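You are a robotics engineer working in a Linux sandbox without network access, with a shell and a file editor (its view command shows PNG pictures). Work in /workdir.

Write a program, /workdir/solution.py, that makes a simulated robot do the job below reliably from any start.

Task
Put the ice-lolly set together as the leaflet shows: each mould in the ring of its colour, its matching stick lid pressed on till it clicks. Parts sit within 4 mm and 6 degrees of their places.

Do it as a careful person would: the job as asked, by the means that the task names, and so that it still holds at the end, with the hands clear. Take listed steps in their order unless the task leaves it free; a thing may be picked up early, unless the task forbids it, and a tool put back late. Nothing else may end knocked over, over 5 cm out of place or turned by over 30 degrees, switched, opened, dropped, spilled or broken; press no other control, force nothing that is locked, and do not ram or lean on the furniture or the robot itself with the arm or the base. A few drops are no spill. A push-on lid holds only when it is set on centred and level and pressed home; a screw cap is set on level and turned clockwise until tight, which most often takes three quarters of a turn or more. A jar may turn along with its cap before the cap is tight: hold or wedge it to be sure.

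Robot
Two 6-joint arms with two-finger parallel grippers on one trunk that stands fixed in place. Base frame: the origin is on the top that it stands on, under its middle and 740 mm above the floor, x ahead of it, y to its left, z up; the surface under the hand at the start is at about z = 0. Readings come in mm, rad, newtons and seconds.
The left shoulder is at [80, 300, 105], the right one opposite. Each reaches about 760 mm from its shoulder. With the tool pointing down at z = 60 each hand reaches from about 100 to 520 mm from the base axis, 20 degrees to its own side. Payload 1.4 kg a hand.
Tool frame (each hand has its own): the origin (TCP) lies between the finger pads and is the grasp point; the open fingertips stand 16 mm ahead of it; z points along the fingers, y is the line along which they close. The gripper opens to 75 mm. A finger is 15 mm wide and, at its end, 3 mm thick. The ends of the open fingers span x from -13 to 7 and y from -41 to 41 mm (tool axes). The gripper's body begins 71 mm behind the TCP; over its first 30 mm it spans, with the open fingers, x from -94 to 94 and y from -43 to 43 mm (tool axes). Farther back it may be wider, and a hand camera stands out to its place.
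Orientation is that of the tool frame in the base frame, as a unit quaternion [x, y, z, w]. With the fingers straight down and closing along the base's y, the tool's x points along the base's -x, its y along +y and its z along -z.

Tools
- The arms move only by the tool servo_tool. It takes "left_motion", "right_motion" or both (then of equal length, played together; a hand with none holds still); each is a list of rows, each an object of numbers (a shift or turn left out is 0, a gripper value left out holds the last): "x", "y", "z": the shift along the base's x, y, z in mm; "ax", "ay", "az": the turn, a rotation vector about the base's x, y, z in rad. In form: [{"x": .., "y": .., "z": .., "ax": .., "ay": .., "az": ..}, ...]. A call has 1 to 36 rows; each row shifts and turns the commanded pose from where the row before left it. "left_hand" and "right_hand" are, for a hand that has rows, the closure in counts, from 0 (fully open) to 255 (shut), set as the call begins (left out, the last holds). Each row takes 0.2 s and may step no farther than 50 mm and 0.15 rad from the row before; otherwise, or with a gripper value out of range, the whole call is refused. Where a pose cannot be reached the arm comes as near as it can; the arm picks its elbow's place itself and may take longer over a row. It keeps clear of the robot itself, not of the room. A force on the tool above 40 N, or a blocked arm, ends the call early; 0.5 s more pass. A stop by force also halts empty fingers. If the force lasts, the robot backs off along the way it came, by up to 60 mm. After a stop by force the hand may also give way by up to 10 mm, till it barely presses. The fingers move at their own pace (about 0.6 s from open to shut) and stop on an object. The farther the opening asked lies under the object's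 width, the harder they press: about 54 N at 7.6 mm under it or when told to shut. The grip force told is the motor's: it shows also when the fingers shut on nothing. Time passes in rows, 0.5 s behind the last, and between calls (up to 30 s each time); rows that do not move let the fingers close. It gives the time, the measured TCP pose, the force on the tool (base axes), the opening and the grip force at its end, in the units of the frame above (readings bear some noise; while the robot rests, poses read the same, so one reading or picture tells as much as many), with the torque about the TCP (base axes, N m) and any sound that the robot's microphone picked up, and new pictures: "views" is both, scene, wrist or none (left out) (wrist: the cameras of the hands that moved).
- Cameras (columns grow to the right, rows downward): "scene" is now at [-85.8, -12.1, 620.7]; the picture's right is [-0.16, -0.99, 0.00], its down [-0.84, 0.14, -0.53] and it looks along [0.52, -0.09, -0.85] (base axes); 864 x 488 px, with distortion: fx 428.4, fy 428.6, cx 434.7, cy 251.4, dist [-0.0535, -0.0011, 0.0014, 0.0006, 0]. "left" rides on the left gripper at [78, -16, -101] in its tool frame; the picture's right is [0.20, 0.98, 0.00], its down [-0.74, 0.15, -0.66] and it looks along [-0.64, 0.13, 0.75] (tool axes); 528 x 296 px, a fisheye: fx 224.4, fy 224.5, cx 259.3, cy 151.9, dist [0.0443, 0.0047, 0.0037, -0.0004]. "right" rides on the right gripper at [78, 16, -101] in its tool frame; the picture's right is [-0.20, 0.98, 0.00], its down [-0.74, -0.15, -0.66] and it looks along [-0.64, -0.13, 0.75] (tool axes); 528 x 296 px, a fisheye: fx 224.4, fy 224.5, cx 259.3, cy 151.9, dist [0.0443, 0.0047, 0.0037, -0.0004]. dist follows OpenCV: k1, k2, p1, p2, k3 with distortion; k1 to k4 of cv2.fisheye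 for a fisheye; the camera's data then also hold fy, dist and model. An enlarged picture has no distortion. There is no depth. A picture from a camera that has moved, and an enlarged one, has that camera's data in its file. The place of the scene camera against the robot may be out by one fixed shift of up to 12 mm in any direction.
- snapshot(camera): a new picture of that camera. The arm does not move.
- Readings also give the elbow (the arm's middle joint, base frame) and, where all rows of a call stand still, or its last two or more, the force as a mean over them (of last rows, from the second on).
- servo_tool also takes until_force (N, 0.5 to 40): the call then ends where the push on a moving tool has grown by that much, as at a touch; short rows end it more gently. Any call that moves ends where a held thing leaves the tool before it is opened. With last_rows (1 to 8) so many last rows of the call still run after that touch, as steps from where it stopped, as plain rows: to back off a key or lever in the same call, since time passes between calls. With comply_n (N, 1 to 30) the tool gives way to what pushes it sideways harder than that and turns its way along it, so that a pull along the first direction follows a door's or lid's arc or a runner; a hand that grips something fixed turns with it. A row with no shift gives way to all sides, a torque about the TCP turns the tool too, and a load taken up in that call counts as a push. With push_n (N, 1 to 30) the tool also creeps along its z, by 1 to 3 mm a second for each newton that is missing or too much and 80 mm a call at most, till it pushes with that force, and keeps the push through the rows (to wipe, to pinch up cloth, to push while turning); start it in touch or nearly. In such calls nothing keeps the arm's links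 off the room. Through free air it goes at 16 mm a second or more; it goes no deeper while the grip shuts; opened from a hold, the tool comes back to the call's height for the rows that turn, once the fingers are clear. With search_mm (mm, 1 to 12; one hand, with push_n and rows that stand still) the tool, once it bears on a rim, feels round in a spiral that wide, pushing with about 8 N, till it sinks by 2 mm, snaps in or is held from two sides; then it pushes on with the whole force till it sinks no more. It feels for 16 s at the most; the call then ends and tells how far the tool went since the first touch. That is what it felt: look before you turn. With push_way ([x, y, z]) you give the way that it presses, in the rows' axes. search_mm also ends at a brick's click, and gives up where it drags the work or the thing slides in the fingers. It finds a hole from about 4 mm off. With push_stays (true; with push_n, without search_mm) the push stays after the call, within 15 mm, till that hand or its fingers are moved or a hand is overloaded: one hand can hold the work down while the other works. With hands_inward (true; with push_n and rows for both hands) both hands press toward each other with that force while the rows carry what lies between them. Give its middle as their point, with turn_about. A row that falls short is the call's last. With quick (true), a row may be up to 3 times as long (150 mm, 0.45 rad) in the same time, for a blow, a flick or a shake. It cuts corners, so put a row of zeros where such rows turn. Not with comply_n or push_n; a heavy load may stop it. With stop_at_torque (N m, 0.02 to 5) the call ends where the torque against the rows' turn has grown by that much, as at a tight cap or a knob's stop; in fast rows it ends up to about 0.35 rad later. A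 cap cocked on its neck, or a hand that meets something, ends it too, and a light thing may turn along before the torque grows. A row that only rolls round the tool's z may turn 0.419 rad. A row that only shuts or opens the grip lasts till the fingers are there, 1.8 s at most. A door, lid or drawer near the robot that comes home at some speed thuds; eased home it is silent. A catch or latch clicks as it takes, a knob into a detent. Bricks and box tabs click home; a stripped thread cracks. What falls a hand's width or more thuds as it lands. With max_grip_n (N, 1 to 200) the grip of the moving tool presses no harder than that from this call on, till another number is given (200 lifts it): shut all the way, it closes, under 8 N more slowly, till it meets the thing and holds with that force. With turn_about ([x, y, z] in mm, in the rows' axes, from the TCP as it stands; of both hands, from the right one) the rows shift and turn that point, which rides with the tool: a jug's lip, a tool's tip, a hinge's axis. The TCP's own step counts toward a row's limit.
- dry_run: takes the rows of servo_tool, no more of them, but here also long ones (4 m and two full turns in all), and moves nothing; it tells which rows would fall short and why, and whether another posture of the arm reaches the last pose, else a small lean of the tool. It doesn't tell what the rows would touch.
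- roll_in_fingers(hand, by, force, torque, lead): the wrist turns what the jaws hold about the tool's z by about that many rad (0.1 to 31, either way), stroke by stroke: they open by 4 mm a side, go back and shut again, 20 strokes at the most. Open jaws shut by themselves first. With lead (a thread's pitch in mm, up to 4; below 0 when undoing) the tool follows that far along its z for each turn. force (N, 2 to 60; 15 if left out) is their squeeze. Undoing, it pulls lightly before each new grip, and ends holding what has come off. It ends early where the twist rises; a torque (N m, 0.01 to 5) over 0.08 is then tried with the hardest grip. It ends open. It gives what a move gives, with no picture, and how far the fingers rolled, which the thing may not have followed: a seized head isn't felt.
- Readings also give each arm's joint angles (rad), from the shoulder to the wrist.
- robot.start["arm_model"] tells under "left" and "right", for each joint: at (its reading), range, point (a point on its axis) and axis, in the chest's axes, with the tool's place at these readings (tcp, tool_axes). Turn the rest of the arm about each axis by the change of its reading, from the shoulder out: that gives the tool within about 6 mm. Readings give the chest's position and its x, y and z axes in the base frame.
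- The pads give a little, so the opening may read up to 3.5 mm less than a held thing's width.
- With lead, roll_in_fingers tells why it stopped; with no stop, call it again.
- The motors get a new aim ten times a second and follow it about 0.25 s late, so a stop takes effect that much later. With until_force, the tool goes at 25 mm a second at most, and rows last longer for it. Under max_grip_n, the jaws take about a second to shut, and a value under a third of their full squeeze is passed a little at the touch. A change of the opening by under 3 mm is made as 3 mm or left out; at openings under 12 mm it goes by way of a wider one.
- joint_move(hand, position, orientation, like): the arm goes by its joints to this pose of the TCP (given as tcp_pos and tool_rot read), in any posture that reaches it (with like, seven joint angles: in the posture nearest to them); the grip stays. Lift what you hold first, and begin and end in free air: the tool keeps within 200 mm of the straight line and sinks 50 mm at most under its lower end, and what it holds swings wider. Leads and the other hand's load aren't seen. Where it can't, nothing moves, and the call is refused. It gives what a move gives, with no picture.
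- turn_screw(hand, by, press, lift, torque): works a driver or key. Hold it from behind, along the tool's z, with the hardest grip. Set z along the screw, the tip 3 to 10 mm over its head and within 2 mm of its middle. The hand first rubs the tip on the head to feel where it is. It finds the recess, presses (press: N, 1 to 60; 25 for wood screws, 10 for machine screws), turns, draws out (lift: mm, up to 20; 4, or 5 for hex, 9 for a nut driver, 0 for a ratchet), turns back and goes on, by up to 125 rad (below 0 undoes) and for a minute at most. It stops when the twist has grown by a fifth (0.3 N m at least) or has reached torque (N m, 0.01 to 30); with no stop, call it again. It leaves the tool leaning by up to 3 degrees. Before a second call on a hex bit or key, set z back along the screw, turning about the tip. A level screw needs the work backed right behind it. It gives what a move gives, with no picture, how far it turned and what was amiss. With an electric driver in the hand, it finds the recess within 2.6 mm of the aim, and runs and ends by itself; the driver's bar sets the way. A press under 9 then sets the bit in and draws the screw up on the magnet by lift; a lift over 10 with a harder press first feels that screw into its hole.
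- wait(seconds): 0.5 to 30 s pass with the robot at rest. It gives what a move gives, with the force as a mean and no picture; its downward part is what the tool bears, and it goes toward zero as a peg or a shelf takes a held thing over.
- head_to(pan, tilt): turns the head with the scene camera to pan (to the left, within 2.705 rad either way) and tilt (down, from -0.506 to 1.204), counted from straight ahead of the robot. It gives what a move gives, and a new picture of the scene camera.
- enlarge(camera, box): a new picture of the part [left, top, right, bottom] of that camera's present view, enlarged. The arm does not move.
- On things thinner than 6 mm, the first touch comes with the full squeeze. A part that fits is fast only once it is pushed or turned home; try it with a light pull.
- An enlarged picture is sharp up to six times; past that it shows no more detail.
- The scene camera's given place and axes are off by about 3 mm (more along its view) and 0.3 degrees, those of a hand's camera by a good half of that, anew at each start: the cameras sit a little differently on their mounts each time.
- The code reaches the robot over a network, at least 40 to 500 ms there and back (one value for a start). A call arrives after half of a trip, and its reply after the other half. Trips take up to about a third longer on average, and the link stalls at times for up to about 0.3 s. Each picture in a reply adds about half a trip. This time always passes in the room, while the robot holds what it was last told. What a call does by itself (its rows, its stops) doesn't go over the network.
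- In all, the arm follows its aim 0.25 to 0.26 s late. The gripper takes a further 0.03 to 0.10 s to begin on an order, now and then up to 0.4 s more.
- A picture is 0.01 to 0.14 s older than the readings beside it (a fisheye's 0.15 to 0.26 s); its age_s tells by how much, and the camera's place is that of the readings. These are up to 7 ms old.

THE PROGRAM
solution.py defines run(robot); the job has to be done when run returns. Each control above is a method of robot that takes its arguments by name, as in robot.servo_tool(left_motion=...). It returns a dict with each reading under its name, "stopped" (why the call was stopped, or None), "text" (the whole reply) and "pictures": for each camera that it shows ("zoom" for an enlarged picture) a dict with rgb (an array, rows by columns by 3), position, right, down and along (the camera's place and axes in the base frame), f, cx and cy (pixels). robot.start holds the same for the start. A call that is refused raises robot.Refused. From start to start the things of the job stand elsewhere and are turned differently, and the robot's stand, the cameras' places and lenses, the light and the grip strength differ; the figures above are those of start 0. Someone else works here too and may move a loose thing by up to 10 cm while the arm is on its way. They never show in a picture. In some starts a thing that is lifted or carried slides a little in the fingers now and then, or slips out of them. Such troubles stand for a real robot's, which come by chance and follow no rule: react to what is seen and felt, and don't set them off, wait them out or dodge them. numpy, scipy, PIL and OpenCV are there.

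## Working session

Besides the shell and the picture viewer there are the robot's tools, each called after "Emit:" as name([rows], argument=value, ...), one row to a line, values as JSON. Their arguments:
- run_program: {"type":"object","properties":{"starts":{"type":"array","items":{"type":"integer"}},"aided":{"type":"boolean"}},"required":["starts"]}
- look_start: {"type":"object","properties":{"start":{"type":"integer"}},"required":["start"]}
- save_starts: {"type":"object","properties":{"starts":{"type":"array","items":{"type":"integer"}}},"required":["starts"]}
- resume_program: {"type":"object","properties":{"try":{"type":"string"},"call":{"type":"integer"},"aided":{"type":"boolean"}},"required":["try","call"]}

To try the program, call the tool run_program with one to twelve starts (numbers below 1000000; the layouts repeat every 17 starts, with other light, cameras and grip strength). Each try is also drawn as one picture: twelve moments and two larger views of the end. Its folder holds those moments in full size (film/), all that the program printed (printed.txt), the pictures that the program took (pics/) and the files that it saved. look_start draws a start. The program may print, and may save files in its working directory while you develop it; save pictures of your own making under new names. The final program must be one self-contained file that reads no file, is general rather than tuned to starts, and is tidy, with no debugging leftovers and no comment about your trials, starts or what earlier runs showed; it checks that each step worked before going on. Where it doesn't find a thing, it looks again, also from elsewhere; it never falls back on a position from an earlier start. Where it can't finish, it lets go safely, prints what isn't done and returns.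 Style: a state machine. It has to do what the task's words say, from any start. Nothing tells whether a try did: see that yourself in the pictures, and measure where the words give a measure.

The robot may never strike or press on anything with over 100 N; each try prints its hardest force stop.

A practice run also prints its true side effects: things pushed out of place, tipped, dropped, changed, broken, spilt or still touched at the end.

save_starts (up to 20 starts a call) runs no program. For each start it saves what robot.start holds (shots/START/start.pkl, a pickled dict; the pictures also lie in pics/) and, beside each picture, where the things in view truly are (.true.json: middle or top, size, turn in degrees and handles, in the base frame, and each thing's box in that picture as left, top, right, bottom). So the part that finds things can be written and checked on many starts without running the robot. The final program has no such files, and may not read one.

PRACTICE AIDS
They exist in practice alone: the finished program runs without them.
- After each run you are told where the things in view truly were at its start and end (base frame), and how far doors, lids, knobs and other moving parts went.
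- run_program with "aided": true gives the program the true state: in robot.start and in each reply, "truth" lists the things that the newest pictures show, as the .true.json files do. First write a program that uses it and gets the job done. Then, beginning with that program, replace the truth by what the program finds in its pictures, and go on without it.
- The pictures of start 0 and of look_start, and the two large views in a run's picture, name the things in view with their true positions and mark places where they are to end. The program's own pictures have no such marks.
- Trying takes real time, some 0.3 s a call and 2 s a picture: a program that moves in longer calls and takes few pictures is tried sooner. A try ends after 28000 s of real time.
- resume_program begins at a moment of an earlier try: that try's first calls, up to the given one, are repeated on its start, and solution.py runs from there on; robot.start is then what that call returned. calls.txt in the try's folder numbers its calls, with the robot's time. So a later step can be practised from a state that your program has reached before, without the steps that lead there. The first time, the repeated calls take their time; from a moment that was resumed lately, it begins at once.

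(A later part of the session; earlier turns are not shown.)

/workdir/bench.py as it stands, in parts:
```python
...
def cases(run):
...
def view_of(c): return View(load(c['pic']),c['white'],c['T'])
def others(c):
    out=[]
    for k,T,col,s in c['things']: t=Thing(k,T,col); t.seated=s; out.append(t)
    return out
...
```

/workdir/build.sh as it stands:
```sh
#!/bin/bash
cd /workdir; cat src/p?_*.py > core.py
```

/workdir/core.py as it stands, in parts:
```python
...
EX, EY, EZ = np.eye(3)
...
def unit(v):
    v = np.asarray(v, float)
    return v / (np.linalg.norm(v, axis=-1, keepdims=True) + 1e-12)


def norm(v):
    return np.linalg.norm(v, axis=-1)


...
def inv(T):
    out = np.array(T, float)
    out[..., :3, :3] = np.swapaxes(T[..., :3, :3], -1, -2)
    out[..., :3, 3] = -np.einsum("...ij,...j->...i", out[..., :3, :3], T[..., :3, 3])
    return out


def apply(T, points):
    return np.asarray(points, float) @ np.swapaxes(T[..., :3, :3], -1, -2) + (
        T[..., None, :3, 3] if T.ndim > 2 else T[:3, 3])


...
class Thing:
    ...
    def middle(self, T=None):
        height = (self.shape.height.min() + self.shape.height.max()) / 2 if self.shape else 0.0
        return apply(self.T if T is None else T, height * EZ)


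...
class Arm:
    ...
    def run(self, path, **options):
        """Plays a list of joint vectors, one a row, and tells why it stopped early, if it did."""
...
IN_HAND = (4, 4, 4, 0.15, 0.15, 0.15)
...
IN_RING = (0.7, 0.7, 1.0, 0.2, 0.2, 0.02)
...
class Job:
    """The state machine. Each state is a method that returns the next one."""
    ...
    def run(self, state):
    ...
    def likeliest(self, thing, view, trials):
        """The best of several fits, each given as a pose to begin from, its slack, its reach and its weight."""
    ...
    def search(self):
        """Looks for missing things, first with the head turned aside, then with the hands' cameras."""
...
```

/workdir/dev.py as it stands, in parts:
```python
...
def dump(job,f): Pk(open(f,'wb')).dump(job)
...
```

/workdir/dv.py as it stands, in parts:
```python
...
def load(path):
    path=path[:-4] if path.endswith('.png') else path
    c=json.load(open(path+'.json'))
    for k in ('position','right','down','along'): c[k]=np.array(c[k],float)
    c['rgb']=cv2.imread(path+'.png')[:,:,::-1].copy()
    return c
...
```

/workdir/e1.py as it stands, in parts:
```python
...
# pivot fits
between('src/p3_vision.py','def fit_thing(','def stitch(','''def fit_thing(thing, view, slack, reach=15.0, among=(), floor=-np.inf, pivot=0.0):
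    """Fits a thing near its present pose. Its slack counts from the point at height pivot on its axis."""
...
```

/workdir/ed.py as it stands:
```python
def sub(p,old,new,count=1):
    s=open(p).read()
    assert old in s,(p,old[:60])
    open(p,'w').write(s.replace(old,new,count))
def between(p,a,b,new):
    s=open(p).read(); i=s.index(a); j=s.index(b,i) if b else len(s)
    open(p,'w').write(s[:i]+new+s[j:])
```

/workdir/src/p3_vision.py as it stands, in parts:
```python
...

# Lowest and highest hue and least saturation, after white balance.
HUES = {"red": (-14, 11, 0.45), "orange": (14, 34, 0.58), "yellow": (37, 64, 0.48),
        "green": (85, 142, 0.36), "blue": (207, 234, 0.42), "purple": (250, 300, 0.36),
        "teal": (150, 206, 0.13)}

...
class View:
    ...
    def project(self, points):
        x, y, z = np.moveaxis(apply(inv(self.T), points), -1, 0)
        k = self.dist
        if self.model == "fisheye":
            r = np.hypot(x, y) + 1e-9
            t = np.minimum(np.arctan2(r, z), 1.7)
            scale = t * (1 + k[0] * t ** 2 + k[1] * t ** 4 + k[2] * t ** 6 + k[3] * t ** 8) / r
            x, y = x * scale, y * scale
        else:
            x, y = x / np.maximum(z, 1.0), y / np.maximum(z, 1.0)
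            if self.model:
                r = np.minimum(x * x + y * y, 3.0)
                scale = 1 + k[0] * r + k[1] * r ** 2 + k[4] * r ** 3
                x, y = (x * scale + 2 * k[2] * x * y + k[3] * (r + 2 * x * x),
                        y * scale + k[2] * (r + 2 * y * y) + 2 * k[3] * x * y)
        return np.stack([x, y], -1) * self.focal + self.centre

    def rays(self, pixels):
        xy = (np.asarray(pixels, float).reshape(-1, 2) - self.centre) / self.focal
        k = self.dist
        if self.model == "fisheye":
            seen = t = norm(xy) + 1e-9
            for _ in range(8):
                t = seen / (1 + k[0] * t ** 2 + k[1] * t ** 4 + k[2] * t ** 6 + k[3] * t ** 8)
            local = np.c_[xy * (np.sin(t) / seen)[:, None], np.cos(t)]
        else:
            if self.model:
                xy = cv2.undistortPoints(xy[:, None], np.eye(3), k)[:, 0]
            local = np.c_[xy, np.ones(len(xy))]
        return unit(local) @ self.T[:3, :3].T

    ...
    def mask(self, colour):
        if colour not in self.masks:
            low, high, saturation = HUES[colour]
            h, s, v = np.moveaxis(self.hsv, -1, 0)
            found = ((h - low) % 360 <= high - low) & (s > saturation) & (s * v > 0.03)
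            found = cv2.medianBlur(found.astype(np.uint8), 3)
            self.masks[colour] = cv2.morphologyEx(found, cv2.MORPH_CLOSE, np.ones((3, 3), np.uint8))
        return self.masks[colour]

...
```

```bash
cd /workdir && sed -n 150,480p src/p6_planning.py
```

```text
def seating_risks(kind, grips):
    """How much each grip adds to the risk of seating the part. Seen from straight above, a part hides its seat."""
    risks = ((grips.lean - rad(30)) / rad(55 if kind == "lid" else 80)) ** 2
    risks += 3.0 * (np.abs(grips.lean + rad(37)) < rad(20)) * (kind != "plate")
    return np.where((grips.widths == 16) | (kind != "lid"), risks, np.inf)


def crowding(gap, room):
    """The risk of a pose that leaves the arm that gap (mm) and its joints that room (rad)."""
    return (3.5 / (np.maximum(gap, 0.5) + 1)) ** 2 + 30 * np.maximum(0.5 - gap, 0) + (0.07 / room) ** 2


class Stance:
    """A tool pose on a part, with the corners of the ways out of it for the empty and the loaded hand.

    With a stroke, the fingers do not close: one of them rolls the part along through those shifts.
    """

    def __init__(self, space, part, part_T, tool, width, least_opening, stroke=None):
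        self.space, self.arm, self.part_T, self.tool = space, space.arm, part_T, tool
        self.width, self.least_opening, self.stroke = width, least_opening, stroke
        self.around = space.plus(part.placed(part_T))
        self.empty = way_out(self.around, tool, least_opening, NOTHING, False)
        if stroke:
            self.loaded = self.empty and way_out(space, shifted(tool, stroke[-1]), width, NOTHING, False)
        else:
            load, upright = apply(inv(tool) @ part_T, part.skin()), part_T[2, 2] > 0.93
            self.loaded = self.empty and way_out(space, tool, width, load, upright)

    def __bool__(self):
        return bool(self.loaded)

    def opening(self):
        """The opening that leaves the fingers as far from other things as from the part."""
        q, _ = along(self.arm, self.tool, self.empty)
        extras = [extra for extra in (18, 12, 6) if self.around.gaps(q, self.least_opening + extra, 2.0).min() > 1.5
                  and self.space.gaps(q, self.least_opening + extra, 15.0).min() >= extra / 2 + 3 and not self.stroke]
        return self.least_opening + max(extras, default=0)

    def is_free(self):
        q, room = along(self.arm, self.tool, self.empty)
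        return room.min() > 0.005 and self.space.gaps(q, self.arm.opening, 2.0).min() > -1.5


class Place:
    """A part at one pose, with the risk of every grip from every side for one arm."""

    def __init__(self, space, part, T, grips, wanted=True):
        self.space, self.part, self.T, self.grips, self.stances = space, part, T, grips, {}
        arm = space.arm
        self.tools = T @ (SIDES if part.shape else SIDES[:1]) @ grips.poses[:, None]
        self.risks = np.full(self.tools.shape[:2], np.inf)
        low = apply(self.tools, arm.gripper[arm.gripper[:, 3] > 16, :3])[..., 2].min(-1)
        grip, side = np.nonzero((low > 18) & np.reshape(wanted, (-1, 1)))
        q, room = arm.solve(self.tools[grip, side])
        grip, side, q, room = (column[room > 0.03] for column in (grip, side, q, room))
        if len(q):
            gap = space.gaps(q, grips.widths[grip] + SPARE_OPENING, 15.0)
            self.risks[grip, side] = np.where(gap > 0.5, crowding(gap, room), np.inf)

    def stance(self, grip):
        """The best side for a grip if it has ways out; if not, that side is struck off."""
        side = self.risks[grip].argmin()
        if (grip, side) not in self.stances:
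            width = self.grips.widths[grip]
            self.stances[grip, side] = Stance(self.space, self.part, self.T, self.tools[grip, side], width, width + SPARE_OPENING)
        if not self.stances[grip, side]:
            self.risks[grip, side] = np.inf
        return self.stances[grip, side]


def along(arm, tool, way):
    """Solves the arm's joints for a tool that is shifted through the corners of a way."""
    shifts = np.vstack([dots(a, b, 7.0) for a, b in zip([0 * EZ] + way, way)])
    return arm.solve(shifted(np.tile(tool, (len(shifts), 1, 1)), shifts))


def way_out(space, tool, opening, load, upright):
    """Shifts of the tool that lead into free space and are nowhere much tighter than the start."""
    back = -tool[:3, 2]
    turns = np.arctan2(back[1], back[0]) + np.array(sorted(range(-7, 9), key=abs)) * np.pi / 8
    level = np.c_[np.cos(turns), np.sin(turns), 0 * turns]
    if upright:
        ways = [[height * EZ] for height in (34, 50, 66, 82, 98)]
    elif len(load):
        ways = [[30 * EZ], [8 * EZ, 8 * EZ + 40 * back], [55 * EZ], [16 * EZ]]
        ways += [[up * EZ, 3 * EZ + d * way, 18 * EZ + d * way] for up in (3, 0) for d in (25, 40, 60, 90) for way in level]
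    else:
        ways = [[d * unit(back + up * EZ)] for d in (55, 75, 40) for up in (0, 1, 100)]
        ways += [[d * back, d * back + 35 * EZ] for d in (20, 45)]
        ways += [[d * way, d * way + 25 * back] for d in (30, 60) for way in level]
    for way in ways:
        q, room = along(space.arm, tool, way)
        if room.min() > 0.02:
            gaps = space.gaps(q, opening, 15.0)
            if gaps.min() > min(0.7 * gaps[0], 4.0) and gaps[-1] >= (8 if len(load) else 14):
                gaps = space.load_gaps(q, load, 15.0)
                may_be_in_hole = upright and way[-1][2] < 60 and np.ptp(load, axis=0).max() < 150
                if (upright or gaps.min() > min(gaps[0], 0.0) - 0.7) and gaps[-1] > (12.5 if may_be_in_hole else 6):
                    return way
    return None


# Stretches of a part by which it may be worked out of a tight place: two heights along its axis, its width
# there, and how far (rad) the fingers' closing line may slant along the axis.
STRETCHES = {"mould": ((-10, -4, 42, 0.35), (-52, -22, 36, 0.45)), "plate": (),
             "lid": ((-46, -16, 8, 0.6), (12, 31, 16, 0.6), (1, 3, 43, 0.25))}
STROKE, DIP = 40.0, 9.0


def improved(rate, limits, strides):
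    """Random trials within limits, each bettered in ever smaller steps. rate gives their risks and more."""
    low, high = np.array(limits, float).T
    best = RANDOM.uniform(low, high, (12000, len(low)))
    best = best[np.argsort(rate(*best.T)[0])[:16]]
    for scale in np.geomspace(1.5, 0.1, 24):
        changes = RANDOM.normal(0, scale, (20,) + best.shape) * strides * (np.arange(20) > 0)[:, None, None]
        trials = np.clip(best + changes, low, high)
        best = trials[rate(*trials.reshape(-1, len(low)).T)[0].reshape(20, -1).argmin(0), np.arange(len(best))]
    return zip(*rate(*best.T))


def passage_risks(arm, stations):
    """The risk of each trial, given its stations: the space, the tool's pose and the opening at each."""
    solved = [arm.solve(tools) for _, tools, _ in stations]
    room = np.min([room for _, room in solved], 0)
    risks, good = np.full(len(room), np.inf), np.flatnonzero(room > 0.03)
    if len(good):
        gaps = [space.gaps(q[good], openings[good], 15.0) for (space, _, openings), (q, _) in zip(stations, solved)]
        risks[good] = crowding(np.min(gaps, 0), room[good])
    return risks


def pinches(space, part, low, high, width, leeway):
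    """Rough holds on a stretch of a part, each as its risk and what makes up its stance."""
    arm, around, body = space.arm, space.plus(part.placed()), Obstacles(Thing(part.kind, HERE).placed())

    def rate(height, side, skew, lean, depth, spare):
        def grips(slant):
            poses = spin(2, side) @ shifted(spin(0, slant) @ spin(1, lean), height[:, None] * EZ)
            return shifted(poses, -depth[:, None] * poses[:, :3, 2])

        tools = part.T @ grips(skew * leeway)
        risks = passage_risks(arm, [(around, tools, width + spare), (space, tools, width + spare / 2),
                                    (space, tools, width + 0 * spare), (space, tools @ pose(-40 * EZ), width + spare)])
        good = np.isfinite(risks)
        shut = body.clearance(apply(grips(0.0)[good], arm.gripper_points(width + 4.0)), arm.gripper[:, 3], 1.6)
        risks[good] += 30 * (1.6 - shut)
        return risks + skew ** 2 + (depth / 13) ** 2, tools, width + spare

    limits = ((low, high), (-4, 4), (-1, 1), (-4, 4), (-3, 11), (6, 34))
    return [(risk, space, tool, width, opening) for risk, tool, opening in improved(rate, limits, (2, 0.1, 0.2, 0.1, 2, 3))]


def strokes(space, part, way, low, high, width):
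    """Strokes that lay a finger over a stretch of a lying part and roll it along a level way, given as for pinches."""
    arm, around = space.arm, space.plus(part.placed())
    stroke, ends = [-DIP * EZ, STROKE * way - DIP * EZ, STROKE * way], arm.gripper[:, 2] > -25

    def rate(height, beyond, above, turn, pitch, roll, across):
        spot, opening = apply(part.T, height[:, None] * EZ), np.abs(across)
        tools = spin(2, np.arctan2(-way[1], -way[0]) + turn) @ spin(1, np.pi / 2 + pitch) @ spin(2, roll)
        tip = spot + beyond[:, None] * unit(tools[:, :3, 2] * (1, 1, 0)) + above[:, None] * EZ
        tools = shifted(tools, tip - 14 * tools[:, :3, 2] - across[:, None] / 2 * tools[:, :3, 1])
        risks = passage_risks(arm, [(around, tools @ pose(-back * EZ), opening) for back in (0, 10, 22, 40)]
                              + [(space, shifted(tools, shift), opening) for shift in np.linspace(*stroke[:2], 3)])
        finger = apply(shifted(tools, stroke[0]), arm.gripper_points(opening)[:, ends])
        pressed_in = width / 2 - np.min(norm(finger - spot[:, None]) - arm.gripper[ends, 3], 1)
        return risks + np.maximum(DIP / 2 - pressed_in, 0) ** 2 + (8 / beyond) ** 2 + turn ** 2, tools, opening

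    limits = ((low, high), (6, 22), (0, 20 + width / 2), (-0.8, 0.8), (0.2, 1.2), (-4, 4), (-OPEN, OPEN))
    return [(risk, space, tool, opening, opening, stroke)
            for risk, tool, opening in improved(rate, limits, (2, 2, 2, 0.1, 0.05, 0.1, 5))]


def squared(hold):
    """How a round part lies in the hand once the pads have turned it square to them."""
    axis, origin = hold[:3, 2], hold[:3, 3]
    square = axis * ((0, 1, 0) if abs(axis[1]) > 0.7 else (1, 0, 1))
    return turned(hold, turn_from_to(axis, square), origin + ((6 * EZ - origin) @ axis) * axis)


class Move:
    """One carry of a part: where it is taken and, if that is settled, where it is put."""

    def __init__(self, risk, take, put):
        self.risk, self.take, self.put = risk, take, put


def best_move(starts, ends, extra, limit):
    """The least risky carry between two places, each given for both arms."""
    for _ in range(60):
        totals = [start.risks.min(1) + end.risks.min(1) + start.grips.risks + extra(start.grips) for start, end in zip(starts, ends)]
        k = int(np.argmin([total.min() for total in totals]))
        grip = totals[k].argmin()
        if not totals[k][grip] < limit:
            break
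        take = starts[k].stance(grip)
        put = take and ends[k].stance(grip)
        if put:
            return Move(totals[k][grip], take, put)
    return None


RESTS = {"mould": [resting_pose("mould", 0, 0)] * 3 + [resting_pose("mould", 86.3, 0)], "plate": [pose(6 * EZ)],
         "lid": [resting_pose("lid", 71, 0), resting_pose("lid", 112.4, 0)]}


def free_spots(part, things, keep_off, eye):
    """Poses on the table or a board, well clear of everything and in sight of the scene camera."""
    faces = [thing.placed()[0] for thing in things if thing.kind in ("table", "mould rack", "lid rack")]
    others = Obstacles([member for member in members_of(things, part) + keep_off
                        if all(member[1] is not face for _, face, _ in faces)])
    skin, rests = part.skin(14.0), RESTS[part.kind]
    middle = np.flatnonzero(norm(skin[:, :2]) < (np.inf if part.shape else 25))
    for x, y, yaw in RANDOM.uniform((130, -640, 0), (560, 520, 2 * np.pi), (6000, 3)):
        T = flat_pose(x, y, 0, yaw) @ rests[RANDOM.integers(len(rests))]
        table, *boards = [np.max(np.abs(apply(inv(F) @ T, skin) - face.middle)[:, :2] - face.half[:2], 1)
                          for _, face, F in faces]
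        if table.max() < -60 and all(beyond[middle].max() < -10 or beyond.min() > 10 for beyond in boards):
            T = shifted(T, BOARD_TOP * any(beyond.min() < 0 for beyond in boards) * EZ)
            sight_line = part.middle(T) + np.outer(np.arange(30, 200, 8.0), unit(eye - part.middle(T)))
            if (others.clearance(apply(T, skin), 0.0, 25.0) >= (25 if part.shape else 12)
                    and others.clearance(sight_line, 0.0, 12.0) >= 12):
                yield T


REGRIP_RISK, GOOD_RISK, POOR_RISK, DEAD_END_RISK, WORST_RISK = 1.2, 2.5, 3.5, 9.0, 16.0


class Planner:
    """Chooses the next carry of a part, given everything on the table."""

    def __init__(self, arms, things):
        self.arms, self.things = arms, things
        self.grips = {(arm, kind): all_grips(arm, kind) for arm in arms for kind in HOLDS}
        self.eye = None
        self.failed = []

    def space(self, arm, *without):
        other_arm = [member for other in self.arms if other is not arm for member in other.members()]
        return Space(arm, members_of(self.things, *without) + other_arm + [MAST_GUARD])

    def places(self, part, T, also=(), wanted=(True, True)):
        places = [Place(self.space(arm, part).plus(list(also)), part, T, self.grips[arm, part.kind], some)
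                  for arm, some in zip(self.arms, wanted)]
        for place in places:
            place.risks += self.distrust(place.tools)
        return places

    def distrust(self, tools):
        """The added risk of tool poses like those with which a part could not be taken."""
        return sum(2.0 * (norm(tools[..., :3, :] @ (0, 0, -60, 1) - apply(tool, -60 * EZ)) < 25) for tool in self.failed)

    def to_seat(self, part, seat, limit):
        """The carry to the seat or, if that is much safer, to a spot from which the seat is easily reached."""
        starts, ends = self.places(part, part.T), self.places(part, seat)
        direct = best_move(starts, ends, lambda grips: seating_risks(part.kind, grips), limit)
        if direct and direct.risk < GOOD_RISK:
            return direct
        risk = min(self.pick_risk(part), limit)
        rough = risk > POOR_RISK and self.extricate(part, risk - REGRIP_RISK)
        if rough or risk == limit:
            return rough
        return self.aside(part, seat, [], direct.risk - REGRIP_RISK if direct else WORST_RISK) or direct

    def rolling_ways(self, part):
        """The ways along which a lying part is free to roll, each with the risk of taking it afterwards."""
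        others, skin = Obstacles(members_of(self.things, part)), apply(part.T, part.skin())
        for way in np.outer((1, -1), unit(np.cross(part.T[:3, 2], EZ))) if abs(part.T[2, 2]) < 0.7 else ():
            gaps = others.clearance(skin + np.linspace(0, STROKE, 5)[:, None, None] * way, 0.0, 1.0)
            if gaps.min() > min(gaps[0], 0.0) - 1.5:
                yield way, min(self.pick_risk(part, T=shifted(part.T, STROKE * way)), WORST_RISK)

    def extricate(self, part, limit):
        """A rough hold or a stroke with which a part can be got out of a tight place."""
        choices = list(product([self.space(arm, part) for arm in self.arms], STRETCHES[part.kind]))
        trials = [trial for space, stretch in choices for trial in pinches(space, part, *stretch)]
        trials += [(risk + REGRIP_RISK + onward / 2, *how) for way, onward in self.rolling_ways(part) if onward < limit
                   for space, stretch in choices if stretch[2] < 40 for risk, *how in strokes(space, part, way, *stretch[:3])]
        trials = [(risk + self.distrust(tool), space, tool, *rest) for risk, space, tool, *rest in trials]
        for risk, space, *how in sorted(trials, key=lambda trial: trial[0]):
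            take = risk < limit and Stance(space, part, part.T, *how)
            if take:
                return Move(risk, take, None)
        return None

    def aside(self, part, seat, keep_off, limit=WORST_RISK):
        """The carry to a free spot for which the risk of this and the following carry is least."""
        starts, ends = self.places(part, part.T), self.places(part, seat)
        if not best_move(starts, starts, lambda grips: 0.0, 2 * limit):
            return None
        wanted = [np.isfinite(np.minimum(a.risks.min(1), b.risks.min(1))) for a, b in zip(starts, ends)]
        best = None
        for count, T in enumerate(free_spots(part, self.things, keep_off, self.eye)):
            if count > (200 if limit > DEAD_END_RISK or not best else 70 if limit > GOOD_RISK else 0):
                break
            spots = self.places(part, T, keep_off, wanted)
            second = best_move(spots, ends, lambda grips: seating_risks(part.kind, grips), min(limit, DEAD_END_RISK))
            onward = second.risk if second else DEAD_END_RISK
            first = onward < limit and best_move(starts, spots, lambda grips: 0.0, limit - onward)
            if first:
                best, limit = first, first.risk + onward
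        return best

    def pick_risk(self, part, also=(), T=None):
        places = self.places(part, part.T if T is None else T, also)
        move = best_move(places, places, lambda grips: 0.0, WORST_RISK)
        return move.risk if move else np.inf

    def stance_for(self, arm, part, hold, width, T, limit):
        """How the arm can put down at a pose a part that it holds in that way."""
        places = [Place(self.space(arm, part), part, T, Grips([inv(hold)], [width], [0.0]))]
        move = best_move(places, places, lambda grips: 0.0, 2 * limit)
        return move and move.put

    def set_down(self, arm, part, hold, width, seat):
        """Where the arm can lay down the part in its hand, if need be from a small height, to take it again."""
        spots, ends = list(islice(free_spots(part, self.things, [], self.eye), 300)), self.places(part, seat)
        best, least = None, np.inf
        for height in (0, 4, 10):
            for T in spots:
                put = self.stance_for(arm, part, hold, width, shifted(T, height * EZ), GOOD_RISK if height < 10 else WORST_RISK)
                if put:
                    onward = best_move(self.places(part, T), ends, lambda grips: seating_risks(part.kind, grips), DEAD_END_RISK)
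                    risk = height / 4 + (onward.risk if onward else DEAD_END_RISK + min(self.pick_risk(part, T=T), WORST_RISK))
                    if risk < least:
                        best, least = put, risk
                if least < GOOD_RISK + height / 4:
                    return best
        return best
```

```bash
cd /workdir && sed -n 1,150p src/p6_planning.py; sed -n '/^class Sight/,$p' src/p4_finding.py
```

```text
# ---------------------------------------------------------------------------
# Planning ways through free space
# ---------------------------------------------------------------------------

RANDOM = np.random.default_rng(0)
NOTHING = np.zeros((0, 3))
PARK = np.array([0.0, -0.7, 1.9, -0.6, 0.0, 0.0])


def shortest_way(nodes, free):
    """The nodes on the shortest free way from the first joint vector to the second, or None."""
    lengths = norm((nodes[:, None] - nodes) * (400, 450, 350, 220, 170, 100)) + 20
    checked = set()
    for _ in range(200):
        before = dijkstra(lengths, indices=1, return_predecessors=True)[1]
        if before[0] < 0:
            break
        way = [0]
        while way[-1] != 1:
            way.append(before[way[-1]])
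        for a, b in zip(way, way[1:]):
            if (a, b) not in checked and not free(np.linspace(nodes[a], nodes[b], 3 + int(lengths[a, b] / 12))).all():
                lengths[a, b] = lengths[b, a] = 0
                break
            checked.add((a, b))
        else:
            return nodes[way[1:]]
    return None


# The robot refuses to come nearer to its own mast and links than this.
MAST_GUARD = (None, Round([(560, 64), (60, 64)]), MODELS["robot"][0][2])
LINK_GUARD = 15.0


class Space:
    """What one arm has to keep clear of."""

    def __init__(self, arm, members):
        self.arm, self.members, self.obstacles = arm, members, Obstacles(members)

    def plus(self, members):
        return Space(self.arm, self.members + members)

    def own_gaps(self, frames, points):
        return np.minimum(UPPER_LINK.distance(apply(inv(frames[1]), points)),
                          PEDESTAL.distance(apply(inv(frames[0]), points)))

    def gaps(self, q, opening, enough):
        """The least gap round the arm at each joint vector."""
        centres, radii, frames = self.arm.spheres(q, opening)
        own = self.own_gaps(frames, centres[:, len(LINKS):]) - radii[len(LINKS):] - LINK_GUARD
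        return np.minimum(self.obstacles.clearance(centres, radii, enough), own.min(-1))

    def load_gaps(self, q, load, enough):
        """The least gap round the points that the hand carries."""
        if len(load) == 0:
            return np.full(len(q), float(enough))
        frames = self.arm.frames(q)
        points = apply(frames[-1], load)
        return np.minimum(self.obstacles.clearance(points, 0.0, enough), self.own_gaps(frames, points).min(-1))

    def travel(self, goal, load=NOTHING, margin=25.0):
        """Corners of a way to a joint vector. Near both ends it may be as tight as the ends are."""
        arm = self.arm
        ends = np.array([arm.target, goal])
        probes = np.array([(0, 0, 0), (90, 0, -110), (-90, 0, -70)])

        def gaps(q):
            return np.minimum(self.gaps(q, arm.opening, margin), self.load_gaps(q, load, margin))

        end_gaps, end_points = gaps(ends), apply(arm.tool(ends), probes)
        end_gaps, least_room = np.minimum(end_gaps, 0.8 * end_gaps), min(0.0, arm.solve(arm.tool(ends))[1].min())

        def free(q):
            tools = arm.tool(q)
            away = norm(apply(tools, probes)[:, None] - end_points).min(-1)
            needed = np.minimum(share * margin, (end_gaps + 0.15 * share ** 2 * away).min(-1)) - 0.5
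            return (gaps(q) >= needed) & (arm.solve(tools)[1] > least_room - 1e-6)

        def inside(q):
            return np.clip(q, JOINT_LOW + 0.04, JOINT_HIGH - 0.04)

        lifted = [inside(arm.solve(shifted(arm.tool(ends), height * EZ))[0]) for height in (30, 65, 110, 170)]
        raised = np.vstack([ends, *lifted, *(inside(ends - (0, turn, 0, 0, 0, 0)) for turn in (0.15, 0.4))])
        for share, spread in ((1.0, 0.0), (1.0, 0.25), (0.7, 0.12), (0.7, 0.5), (0.45, 0.12), (0.45, 0.35)):
            a, b = raised[RANDOM.integers(len(raised), size=(2, 160))]
            nodes = inside(a + RANDOM.uniform(0, 1, a.shape) ** 2 * (b - a) + RANDOM.normal(0, spread, a.shape))
            way = shortest_way(np.vstack([raised, nodes[free(nodes)][:35]]) if spread else raised, free)
            if way is not None:
                return way
        raise Trouble(f"the {arm.hand} arm finds no free way")

    def lookouts(self, points, margin):
        """Free postures, and how large (1 at 200 mm, 0 if not at all) each point shows to the hand's camera."""
        arm = self.arm
        q = RANDOM.uniform((-1.4, -0.8, 0.8, -0.3, -1.1, -1.9), (1.4, 1.2, 2.5, 1.45, 1.1, 1.9), (40000, 6))
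        tools = arm.tool(q)
        keep = (tools[:, 2, 3] > 60) & (tools[:, 2, 3] < 330) & (tools[:, 2, 2] < -0.2)
        q, cameras = q[keep], arm.camera(q[keep])
        x, y, z = np.moveaxis(apply(inv(cameras), points), -1, 0)
        beside_gripper = y < -0.1 * z
        seen = (np.abs(x) < 1.2 * z) & (y > -0.68 * z) & beside_gripper & (z > 140) & (z < 400)
        size = seen * 200 / np.maximum(norm(np.stack([x, y, z], -1)), 170)
        keep = np.argsort(-size.sum(1))[:900]
        keep = keep[(self.gaps(q[keep], OPEN, margin) >= margin) & (arm.solve(arm.tool(q[keep]))[1] > 0.05)]
        q, size, eyes = q[keep], size[keep], cameras[keep, :3, 3]
        rows, columns = np.nonzero(size)
        line = points[columns, None] + unit(eyes[rows] - points[columns])[:, None] * np.arange(10, 140, 6.0)[:, None]
        size[rows, columns] *= self.obstacles.clearance(line, 0.0, 3.0) >= 3
        return q, size


# ---------------------------------------------------------------------------
# Planning how to take a part and how to put it down
# ---------------------------------------------------------------------------

# Where a part may be held: height along its axis, width, and how much less sure that hold is.
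HOLDS = {"mould": ((-7, 42, 0.0), (-36, 36, 0.3)),
         "lid": ((16, 16, 0.0), (22, 16, 0.0), (28, 16, 0.2), (1, 43, 0.7), (-28, 8, 0.5)),
         "plate": ((20, 8, 0.0), (23, 8, 0.2))}
SPARE_OPENING = 14.0
SIDES = spin(2, np.arange(24) * np.pi / 12)


class Grips:
    """Tool poses in a part's frame, with the part's width there and the risk of each."""

    def __init__(self, poses, widths, risks):
        self.poses, self.widths, self.risks = np.array(poses), np.array(widths, float), np.array(risks, float)
        self.lean = np.arctan2(-self.poses[:, 2, 0], -self.poses[:, 2, 2])


def all_grips(arm, kind):
    """The grips at which the gripper touches the part only with its pads. A lean above 0 has the camera low."""
    part = Thing(kind, HERE)
    flips, depths = ((0.0,), (0, 5, 9)) if part.shape else ((0.0, np.pi), (0,))
    leans = rad(np.arange(-157.5, 160, 7.5 if kind != "mould" else 15) - (7.5 if kind == "mould" else 0))
    rows = [(spin(2, flip) @ pose(height * EZ) @ spin(1, np.pi - lean) @ pose(-depth * EZ), width, risk + (depth / 13) ** 2)
            for (height, width, risk), flip, depth, lean in product(HOLDS[kind], flips, depths, leans)]
    poses, widths, risks = (np.array(column) for column in zip(*rows))
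    body = Obstacles(part.placed())
    gaps = [body.clearance(apply(poses, arm.gripper_points(widths + spare)), arm.gripper[:, 3], 5.0) for spare in (4, SPARE_OPENING)]
    keep = np.minimum(*gaps) > 1.6
    return Grips(poses[keep], widths[keep], risks[keep])


def seating_risks(kind, grips):
class Sight:
    """A view with what is known to stand in it, to tell where a part should show and does not."""

    STRIDE = 4

    def __init__(self, view, things, halo=2):
        self.view, self.things = view, things
        grid = np.stack(np.meshgrid(*(np.arange(0, n, self.STRIDE) for n in view.size)), -1)
        rays = view.rays(grid)
        boxes = [(shape, T) for thing in things if thing.kind not in ("table", "robot")
                 for _, shape, T in thing.placed() if isinstance(shape, Box) and apply(T, shape.high)[2] > 20]
        depth = np.min([np.full(len(rays), 1e4)] + [box.ray_hit(T, view.T[:3, 3], rays) for box, T in boxes], 0)
        self.depth = cv2.erode(np.float32(depth.reshape(grid.shape[:2])), np.ones((2, 2)))
        self.furniture = Obstacles([member for thing in things if not thing.shape for member in thing.placed()])
        coloured = np.any([view.mask(colour) for colour in COLOURS], 0)
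        hiding = coloured | (view.hsv[..., 2] < 0.3) & (view.mask("teal") == 0)
        self.bare = 1 - cv2.dilate(hiding.astype(np.uint8), np.ones((2 * halo + 1,) * 2))

    def missing(self, points, pixels):
        """Which points ought to be in plain sight where there is only background."""
        view = self.view
        free = view.sample(self.depth, pixels / self.STRIDE) + 3 > norm(points - view.T[:3, 3])
        return free & view.shows(pixels) & (view.sample(self.bare, pixels) > 0)

    def unexplained(self, colour, slack=3.0):
        """The patches of a colour over the table that lie farther than slack (mm) from all known things."""
        view = self.view
        known = [member for thing in self.things for member in thing.placed() if member[0] == colour]
        mask = view.mask(colour) * (1 - view.covered(known, 1 + int(slack * view.focal[0] / view.T[2, 3] / 1.4)))
        paper = view.covered([member for thing in self.things if thing.kind == "leaflet" for member in thing.placed()])
        _, labels = cv2.connectedComponents(mask)
        rows, columns = np.nonzero(mask * (1 - paper))
        wanted = np.zeros(labels.max() + 1, np.uint8)
        if len(rows):
            top, T = surfaces(thing for thing in self.things if thing.kind == "table")[0]
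            over_table = top.distance(apply(inv(T), view.on_level(np.c_[columns, rows], -15))) < -12
            wanted[labels[rows[over_table], columns[over_table]]] = 1
        return cv2.morphologyEx(wanted[labels], cv2.MORPH_OPEN, np.ones((2, 2)))

    def agreement(self, part, mask):
        """How many pixels of the part show in the mask, and how many should but do not."""
        view = self.view
        patch, low = view.silhouette(part.placed())
        pixels = np.argwhere(patch)[::3, ::-1] + low
        if len(pixels) == 0:
            return 0.0, 0.0
        points = view.T[:3, 3] + (norm(part.middle() - view.T[:3, 3]) + 5) * view.rays(pixels)
        return 3.0 * mask[pixels[:, 1], pixels[:, 0]].sum(), 3.0 * self.missing(points[None], pixels[None]).sum()

    def confirms(self, thing):
        """Whether nothing in the view speaks against a thing being where it is believed to be."""
        if thing.shape:
            shown, missing = self.agreement(thing, self.view.mask(thing.colour))
            return missing <= 0.2 * shown + 0.1 * self.view.silhouette(thing.placed())[0].sum()
        if thing.kind == "plate":
            fit = fit_thing(thing, self.view, NEARBY, 8, self.things)
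        elif thing.kind.endswith("rack"):
            fit = fit_thing(thing, self.view, ON_TABLE, 10)
        elif thing.kind == "stand" and not any(other.seated for other in self.things):
            fit = fit_stand(self.view, thing.T)
        else:
            return True
        distance, angle = apart(fit.T, thing.T)
        return fit.count > 20 and fit.share > 0.35 and distance < 4 and angle < 0.04

    def unrest(self, part):
        """How far a part is sunk into the furniture or, if it lies on its side, how far its rim floats."""
        skin = SKINS[part.kind]
        gaps = self.furniture.clearance(apply(part.T, skin)[:, None], 0.0, 10.0)
        floating = gaps[np.hypot(skin[:, 0], skin[:, 1]) > 20].min() if abs(part.T[2, 2]) < 0.9 else 0.0
        return max(-gaps.min(), 0.6 * floating)

    def guesses(self, kind, patch, mask, count):
        """Distinct resting poses that put the most of a part on a patch and the least on background."""
        view, shape = self.view, SHAPES[kind]
        eye, ray = view.T[:3, 3], view.rays(patch.mean(0))[0]
        across = axial_pose(eye, ray)[:3, :2]
        cells = np.stack(np.meshgrid(*[np.arange(-52, 53) * 2.0] * 2), -1) @ across.T
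        ranked = []
        for face, T in surfaces(self.things):
            level = apply(T, face.high * EZ)[2] + 22
            centre = view.on_level(patch.mean(0), level)[0]
            if level > eye[2] - 20 or face.distance(apply(inv(T), centre - 22 * EZ)) > 50:
                continue
            pixels = view.project(centre + cells)
            feature = np.float32(view.sample(mask, pixels) - 0.8 * self.missing(centre + cells, pixels))
            for rest in RESTING[kind]:
                rest = shifted(rest, centre - 22 * EZ)
                stamp = np.zeros((61, 61), np.float32)
                for corners in shape.corners(rest, 12):
                    flat = (corners - eye) @ across / ((corners - eye) @ ray)[:, None] * norm(centre - eye)
                    cv2.fillConvexPoly(stamp, cv2.convexHull(np.int32(flat * 4 + 240)), 1.0, shift=3)
                _, score, _, (column, row) = cv2.minMaxLoc(cv2.matchTemplate(feature, stamp, cv2.TM_CCORR))
                place = view.on_level(pixels[row + 30, column + 30], level)[0]
                if np.all(np.abs(apply(inv(T), place) - face.middle)[:2] < face.half[:2] + 10):
                    ranked.append((score / norm(centre - eye) ** 2 * (1 if rest[2, 2] < 0.99 else 1.1), shifted(rest, place - centre)))
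        chosen = []
        for _, T in sorted(ranked, key=lambda item: -item[0]):
            if len(chosen) < count and not any(alike(T, C, 9, 0.6) for C in chosen) and self.unrest(Thing(kind, T)) < 3.2:
                chosen.append(T)
        if kind == "lid":
            seats = [t.T @ pose((x, y, LID_RACK_TOP)) for t in self.things if t.kind == "lid rack" for x, y, _ in LID_HOLES]
            seats += [t.T for t in self.things if t.kind == "mould"]
            chosen += [T for T in seats if norm(np.cross(T[:3, 3] - eye, ray)) < 30]
        return chosen

    def locate(self, kind, colour, mask):
        """The best explanation of some of the mask by a part, at rest or leaning on something, and its merit (mm2)."""
        results = [(0.0, None, 0.0)]
        for patch in blobs(mask, 30)[:4]:
            for T in self.guesses(kind, patch, mask, 6):
                for slack, weight in ((AT_REST, 1.0), (LEANING, 0.85)):
                    part = Thing(kind, T, colour)
                    fit = fit_thing(part, self.view, slack, 12, self.things)
                    T = part.T = fit.T
                    shown, missing = self.agreement(part, mask)
                    merit = weight * (shown - 2 * missing) * (0.3 + 0.7 * fit.share) / max(1, self.unrest(part) - 1.5)
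                    results.append((merit, part, shown))
                    if fit.share > 0.85 or merit < 0.2 * max(result[0] for result in results):
                        break
        merit, part, shown = max(results, key=lambda result: result[0])
        if part:
            rival = max(m for m, other, _ in results if other is None or not alike(other.T, part.T, 14, 0.35))
            pixel = (norm(part.middle() - self.view.T[:3, 3]) / self.view.focal[0]) ** 2
            part.sure = shown * pixel > 700 and merit > max(1.1 * rival, 0.55 * shown)
            merit *= pixel
        return part, merit

    def find_parts(self, colour, kinds):
        """Those of a colour's missing parts that the view shows."""
        mask, found, kinds = self.unexplained(colour), [], list(kinds)
        while kinds:
            part, merit = max((self.locate(kind, colour, mask) for kind in kinds), key=lambda result: result[1])
            if merit < 25:
                break
            found.append(part)
            kinds.remove(part.kind)
            mask = mask * (1 - self.view.covered(part.placed(), 3))
        return found
```

```bash
cd /workdir && cat > t_c.py <<'E'
from bench import *
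C=cases('runs/036_start39')
for call in (114,120,127):
    c=[c for c in C if c['call']==call][0]; v=view_of(c)
    print(call,c['pic'],c['white'])
    for y in range(60,330,22): print('  ',y,[ '%d/%.2f/%.2f'%tuple(v.hsv[y,x]) for x in (200,230,270,320)])
E
python3 t_c.py
```

```text
114 runs/036_start39/pics/139_zoom.png [152. 140. 120.]
   60 ['24/0.11/0.59', '20/0.13/0.57', '13/0.10/0.53', '5/0.05/0.57']
   82 ['21/0.11/0.59', '27/0.14/0.51', '23/0.23/0.34', '21/0.11/0.50']
   104 ['18/0.11/0.52', '17/0.19/0.61', '16/0.35/0.63', '19/0.20/0.37']
   126 ['18/0.12/0.51', '20/0.41/0.57', '19/0.47/0.60', '21/0.25/0.48']
   148 ['17/0.34/0.72', '20/0.47/0.58', '20/0.50/0.58', '18/0.38/0.67']
   170 ['17/0.37/0.70', '20/0.47/0.59', '17/0.49/0.59', '17/0.44/0.70']
   192 ['18/0.43/0.68', '20/0.48/0.59', '18/0.48/0.61', '18/0.49/0.67']
   214 ['19/0.49/0.59', '20/0.51/0.60', '21/0.53/0.59', '18/0.48/0.63']
   236 ['18/0.49/0.60', '24/0.86/0.66', '24/0.86/0.68', '25/0.91/0.72']
   258 ['24/0.90/0.62', '25/0.91/0.64', '11/0.99/0.19', '25/0.90/0.69']
   280 ['25/0.93/0.56', '9/0.98/0.16', '12/0.98/0.18', '16/1.00/0.22']
   302 ['20/0.98/0.28', '11/0.99/0.17', '11/0.94/0.19', '16/0.97/0.20']
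   324 ['18/0.93/0.29', '13/0.94/0.20', '14/0.97/0.19', '12/0.94/0.18']
120 runs/036_start39/pics/146_zoom.png [152. 140. 120.]
   60 ['24/0.08/0.73', '29/0.09/0.65', '32/0.13/0.55', '23/0.13/0.55']
   82 ['29/0.07/0.73', '17/0.32/0.71', '17/0.45/0.71', '32/0.10/0.56']
   104 ['3/0.05/0.77', '17/0.38/0.67', '18/0.43/0.67', '32/0.09/0.58']
   126 ['18/0.35/0.76', '16/0.41/0.65', '17/0.46/0.64', '19/0.43/0.73']
   148 ['18/0.38/0.73', '19/0.46/0.62', '17/0.50/0.62', '18/0.47/0.72']
   170 ['17/0.42/0.70', '18/0.49/0.61', '19/0.53/0.61', '19/0.52/0.71']
   192 ['18/0.48/0.67', '18/0.53/0.59', '21/0.56/0.61', '18/0.52/0.69']
   214 ['19/0.54/0.64', '21/0.61/0.60', '21/0.63/0.61', '18/0.56/0.67']
   236 ['21/0.62/0.55', '21/0.63/0.58', '20/0.63/0.62', '20/0.62/0.66']
   258 ['22/0.71/0.53', '21/0.65/0.58', '22/0.71/0.66', '20/0.64/0.67']
   280 ['27/0.94/0.67', '25/0.97/0.67', '27/0.98/0.70', '26/0.99/0.71']
   302 ['26/1.00/0.60', '16/0.96/0.18', '11/0.93/0.19', '11/0.97/0.17']
   324 ['14/0.95/0.23', '14/0.94/0.19', '15/0.96/0.18', '12/0.98/0.16']
127 runs/036_start39/pics/154_zoom.png [152. 140. 120.]
   60 ['8/0.03/1.11', '7/0.04/1.03', '8/0.05/0.91', '11/0.04/0.83']
   82 ['2/0.03/1.09', '16/0.05/1.00', '354/0.04/0.91', '15/0.04/0.81']
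   104 ['8/0.04/1.05', '19/0.61/0.95', '22/0.77/0.48', '27/0.18/0.50']
   126 ['19/0.61/1.06', '18/0.57/0.94', '19/0.46/0.82', '23/0.85/0.47']
   148 ['19/0.61/1.06', '18/0.45/0.94', '20/0.59/0.80', '16/0.35/0.86']
   170 ['22/0.32/0.84', '18/0.53/0.94', '18/0.62/0.80', '19/0.44/0.84']
   192 ['22/0.58/1.08', '20/0.61/0.90', '21/0.65/0.82', '18/0.48/0.81']
   214 ['24/0.69/1.03', '21/0.66/0.93', '20/0.66/0.74', '19/0.54/0.75']
   236 ['27/0.80/0.95', '21/0.68/0.80', '23/0.72/0.83', '20/0.62/0.73']
   258 ['24/0.76/0.92', '22/0.72/0.89', '23/0.75/0.83', '23/0.72/0.75']
   280 ['25/0.77/0.91', '24/0.80/0.94', '28/0.96/1.14', '26/0.86/0.94']
   302 ['27/0.97/1.09', '28/0.98/1.09', '24/0.94/0.67', '28/0.97/1.08']
   324 ['28/0.95/1.10', '14/0.97/0.29', '19/0.95/0.34', '23/0.99/0.40']
```

```bash
cd /workdir && cat > /tmp/e.py <<'E'
from ed import *
p='src/p3_vision.py'
sub(p,'''# Lowest and highest hue and least saturation, after white balance.
HUES = {"red": (-14, 11, 0.45), "orange": (14, 34, 0.58), "yellow": (37, 64, 0.48),
        "green": (85, 142, 0.36), "blue": (207, 234, 0.42), "purple": (250, 300, 0.36),
        "teal": (150, 206, 0.13)}''','''# Lowest and highest hue after white balance, and the least saturation at each. Pale orange is redder than wood.
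HUES = {"red": ((-14, 11), (0.45, 0.45)), "orange": ((14, 21, 25, 34), (0.36, 0.36, 0.58, 0.58)),
        "yellow": ((37, 64), (0.48, 0.48)), "green": ((85, 142), (0.36, 0.36)), "blue": ((207, 234), (0.42, 0.42)),
        "purple": ((250, 300), (0.36, 0.36)), "teal": ((150, 206), (0.13, 0.13))}''')
sub(p,'''            low, high, saturation = HUES[colour]
            h, s, v = np.moveaxis(self.hsv, -1, 0)
            found = ((h - low) % 360 <= high - low) & (s > saturation) & (s * v > 0.03)
''','''            h, s, v = np.moveaxis(self.hsv, -1, 0)
            found = (s > np.interp((h + 20) % 360 - 20, *HUES[colour], np.inf, np.inf)) & (s * v > 0.03)
''')
sub(p,"np.moveaxis(apply(inv(self.T), points), -1, 0)\n        k = self.dist","np.moveaxis(apply(np.linalg.inv(self.T), points), -1, 0)\n        k = self.dist")
sub(p,"return unit(local) @ self.T[:3, :3].T","return unit(local @ self.T[:3, :3].T)")
E
python3 /tmp/e.py 2>&1 || PYTHONPATH=. python3 /tmp/e.py; ./build.sh; cat > bench2.py <<'E'
"""Re-runs all saved fits with the present core; python3 bench2.py name runs..."""
from bench import *
import re, itertools
from multiprocessing import Pool
cv2.setNumThreads(1)
def groups(run):
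    gaps={}; cur=None
    for l in open(run+'/log.txt'):
        m=re.search(r'PLAN .* w(\d+) lean (-?\d+)',l)
        if m: cur=(int(m.group(1)),int(m.group(2)))
        m=re.match(r'\s+#(\d+) .* gap ([\d.]+)',l)
        if m: gaps[int(m.group(1))]=(float(m.group(2)),cur)
    for key,g in itertools.groupby(cases(run),lambda c:(c['call'],c['who'],c['thing'][0],c['thing'][2])):
        g=list(g); g[0]['gap'],g[0]['grip']=gaps[max(n for n in gaps if n<key[0])]
        if g[0]['truth'] and g[0]['pic']: yield g
def redo(g,squash=True):
    c=g[0]; J=Job.__new__(Job); k,T,col=c['thing']; t=Thing(k,T,col); J.things=others(c)+[t]; J.clicked=c['clicked']; v=view_of(c)
    if k=='plate': t.seated=abs(T[2,3]-56)<1
    hold=c['slack']==IN_HAND
    if hold and squash and k=='lid' and c['gap']<c['grip'][0]-2.2: v.T=c['tool']@np.diag((1,1/0.88,1,1))@inv(c['tool'])@v.T
    canon=lambda s: next((x for x in (IN_RING,) if x==s),s)
    T=J.likeliest(t,v,[(d['thing'][1],canon(d['slack']),d['reach'],1.15 if i==0 and len(g)>1 else 1) for i,d in enumerate(g)])
    return t,T,v
def one(run):
    out={}
    for g in groups(run):
        c=g[0]; t,T,v=redo(g,'nosq' not in sys.argv[1]); who='hold' if c['slack']==IN_HAND else c['who']
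        e=(np.nan,np.nan) if T is None else (norm(t.middle(T)+(11*EZ if t.kind=='plate' else 0)-c['truth']['centre']),abs(np.degrees(np.arccos(min(1,T[2,2])))-c['truth']['tilt']))
        out[run[5:],c['call'],who,t.name]=(*e,c['grip'])
    return out
def show(name,old=None):
    R=pickle.load(open(f'v/b_{name}.pkl','rb')); O=old and pickle.load(open(f'v/b_{old}.pkl','rb'))
    for who,kind in sorted({(k[2],k[3].split()[-1]) for k in R}):
        line=f'{who:10} {kind:6}'
        for D in ([O,R] if O else [R]):
            e=np.array([v[:2] for k,v in D.items() if k[2]==who and k[3].endswith(kind)]); ok=e[~np.isnan(e[:,0])]
            line+=f' | n{len(e)} rej {len(e)-len(ok)} mm {np.percentile(ok[:,0],[50,90,98])} deg {np.percentile(ok[:,1],[50,90,98])}'
        print(line)
    if O:
        bad=lambda v: 12 if np.isnan(v[0]) else v[0]+v[1]/2
        d=sorted((bad(R[k])-bad(O[k]),k) for k in R if k in O)
        print('better',sum(x<-3 for x,_ in d),'worse',sum(x>3 for x,_ in d))
        for x,k in d[::-1][:12]:
            if x>3: print('  ',k,np.array(O[k][:2]),'->',np.array(R[k][:2]),R[k][2])
if __name__=='__main__':
    if 'oldor' in sys.argv[1]: HUES['orange']=((14,34),(0.58,0.58))
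    runs=sorted(sum((glob.glob(f'runs/{r}_start*') for r in sys.argv[3:]),[]))
    R={}
    for d in Pool(2).map(one,runs,1): R.update(d)
    pickle.dump(R,open(f'v/b_{sys.argv[1]}.pkl','wb')); show(sys.argv[1],sys.argv[2] if sys.argv[2]!='-' else None)
E
time python3 bench2.py nosq_oldor - 033 036 >/dev/null; python3 bench2.py oldor nosq_oldor 033 036; python3 bench2.py new oldor 033 036
```

```text
hold       lid    | n469 rej 1 mm [ 2.9  7.2 11.2] deg [0.7 2.8 5.9] | n469 rej 1 mm [2.7 5.4 7.7] deg [0.6 1.7 8.6]
hold       mould  | n322 rej 1 mm [2.8 5.7 7.4] deg [0.7 1.8 8.1] | n322 rej 1 mm [2.8 5.7 7.4] deg [0.7 1.8 8.1]
hold       plate  | n58 rej 0 mm [2.3 4.2 5.7] deg [0.5 1.1 1.3] | n58 rej 0 mm [2.3 4.2 5.7] deg [0.5 1.1 1.3]
judge      lid    | n168 rej 11 mm [1.3 2.6 5.3] deg [0.3 0.8 2.9] | n168 rej 11 mm [1.3 2.6 5.3] deg [0.3 0.8 2.9]
judge      mould  | n111 rej 0 mm [0.8 2.5 6.4] deg [1.3 2.1 3.4] | n111 rej 0 mm [0.8 2.5 6.4] deg [1.3 2.1 3.4]
judge      plate  | n214 rej 0 mm [0.8 1.4 2. ] deg [0.1 0.3 0.5] | n214 rej 0 mm [0.8 1.4 2. ] deg [0.1 0.3 0.5]
likeliest  lid    | n179 rej 1 mm [2.2 4.1 5.5] deg [0.5 1.  2.2] | n179 rej 1 mm [2.2 4.1 5.5] deg [0.5 1.  2.2]
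likeliest  mould  | n114 rej 1 mm [1.9 3.9 7.5] deg [0.9 1.5 3.1] | n114 rej 1 mm [1.9 3.9 7.5] deg [0.9 1.5 3.1]
likeliest  plate  | n19 rej 0 mm [1.2 1.5 3.2] deg [0.7 0.9 1. ] | n19 rej 0 mm [1.2 1.5 3.2] deg [0.7 0.9 1. ]
seat_lid   mould  | n110 rej 4 mm [3.1 5.  8. ] deg [0.1 0.3 0.6] | n110 rej 4 mm [3.1 5.  8. ] deg [0.1 0.3 0.6]
seat_mould plate  | n103 rej 0 mm [2.6 5.5 6.3] deg [0.5 1.1 1.3] | n103 rej 0 mm [2.6 5.5 6.3] deg [0.5 1.1 1.3]
seat_plate plate  | n46 rej 0 mm [0.6 3.3 4.1] deg [0.3 0.7 0.9] | n46 rej 0 mm [0.6 3.3 4.1] deg [0.3 0.7 0.9]
better 51 worse 3
   ('036_start36', 304, 'hold', 'red lid') [2.4 0.3] -> [5.9 8.8] (43, 135)
   ('036_start38', 389, 'hold', 'blue lid') [2.3 4.3] -> [7.7 7.9] (16, -75)
   ('036_start38', 372, 'hold', 'blue lid') [1.9 1. ] -> [6.4 1.3] (43, -97)
hold       lid    | n469 rej 1 mm [2.7 5.4 7.7] deg [0.6 1.7 8.6] | n469 rej 1 mm [2.7 5.3 7.7] deg [0.6 1.6 8.6]
hold       mould  | n322 rej 1 mm [2.8 5.7 7.4] deg [0.7 1.8 8.1] | n322 rej 0 mm [2.6 5.4 7.1] deg [0.7 1.7 2.9]
hold       plate  | n58 rej 0 mm [2.3 4.2 5.7] deg [0.5 1.1 1.3] | n58 rej 0 mm [2.3 4.2 5.7] deg [0.5 1.1 1.3]
judge      lid    | n168 rej 11 mm [1.3 2.6 5.3] deg [0.3 0.8 2.9] | n168 rej 11 mm [1.3 2.3 5. ] deg [0.3 0.7 2.9]
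judge      mould  | n111 rej 0 mm [0.8 2.5 6.4] deg [1.3 2.1 3.4] | n111 rej 0 mm [0.8 2.5 4.5] deg [1.3 2.1 2.5]
judge      plate  | n214 rej 0 mm [0.8 1.4 2. ] deg [0.1 0.3 0.5] | n214 rej 0 mm [0.8 1.4 2. ] deg [0.1 0.3 0.5]
likeliest  lid    | n179 rej 1 mm [2.2 4.1 5.5] deg [0.5 1.  2.2] | n179 rej 1 mm [2.2 4.1 5.5] deg [0.5 0.9 2.2]
likeliest  mould  | n114 rej 1 mm [1.9 3.9 7.5] deg [0.9 1.5 3.1] | n114 rej 0 mm [1.8 3.7 4. ] deg [0.9 1.6 2.9]
likeliest  plate  | n19 rej 0 mm [1.2 1.5 3.2] deg [0.7 0.9 1. ] | n19 rej 0 mm [1.2 1.5 3.2] deg [0.7 0.9 1. ]
seat_lid   mould  | n110 rej 4 mm [3.1 5.  8. ] deg [0.1 0.3 0.6] | n110 rej 3 mm [3.  5.3 8.2] deg [0.1 0.2 0.6]
seat_mould plate  | n103 rej 0 mm [2.6 5.5 6.3] deg [0.5 1.1 1.3] | n103 rej 0 mm [2.6 5.5 6.3] deg [0.5 1.1 1.3]
seat_plate plate  | n46 rej 0 mm [0.6 3.3 4.1] deg [0.3 0.7 0.9] | n46 rej 0 mm [0.6 3.3 4.1] deg [0.3 0.7 0.9]
better 20 worse 1
   ('036_start39', 416, 'seat_lid', 'orange mould') [3.5 0.1] -> [8.2 0.1] (16, 60)
real	2m8.706s
user	4m10.796s
sys	0m2.028s
```

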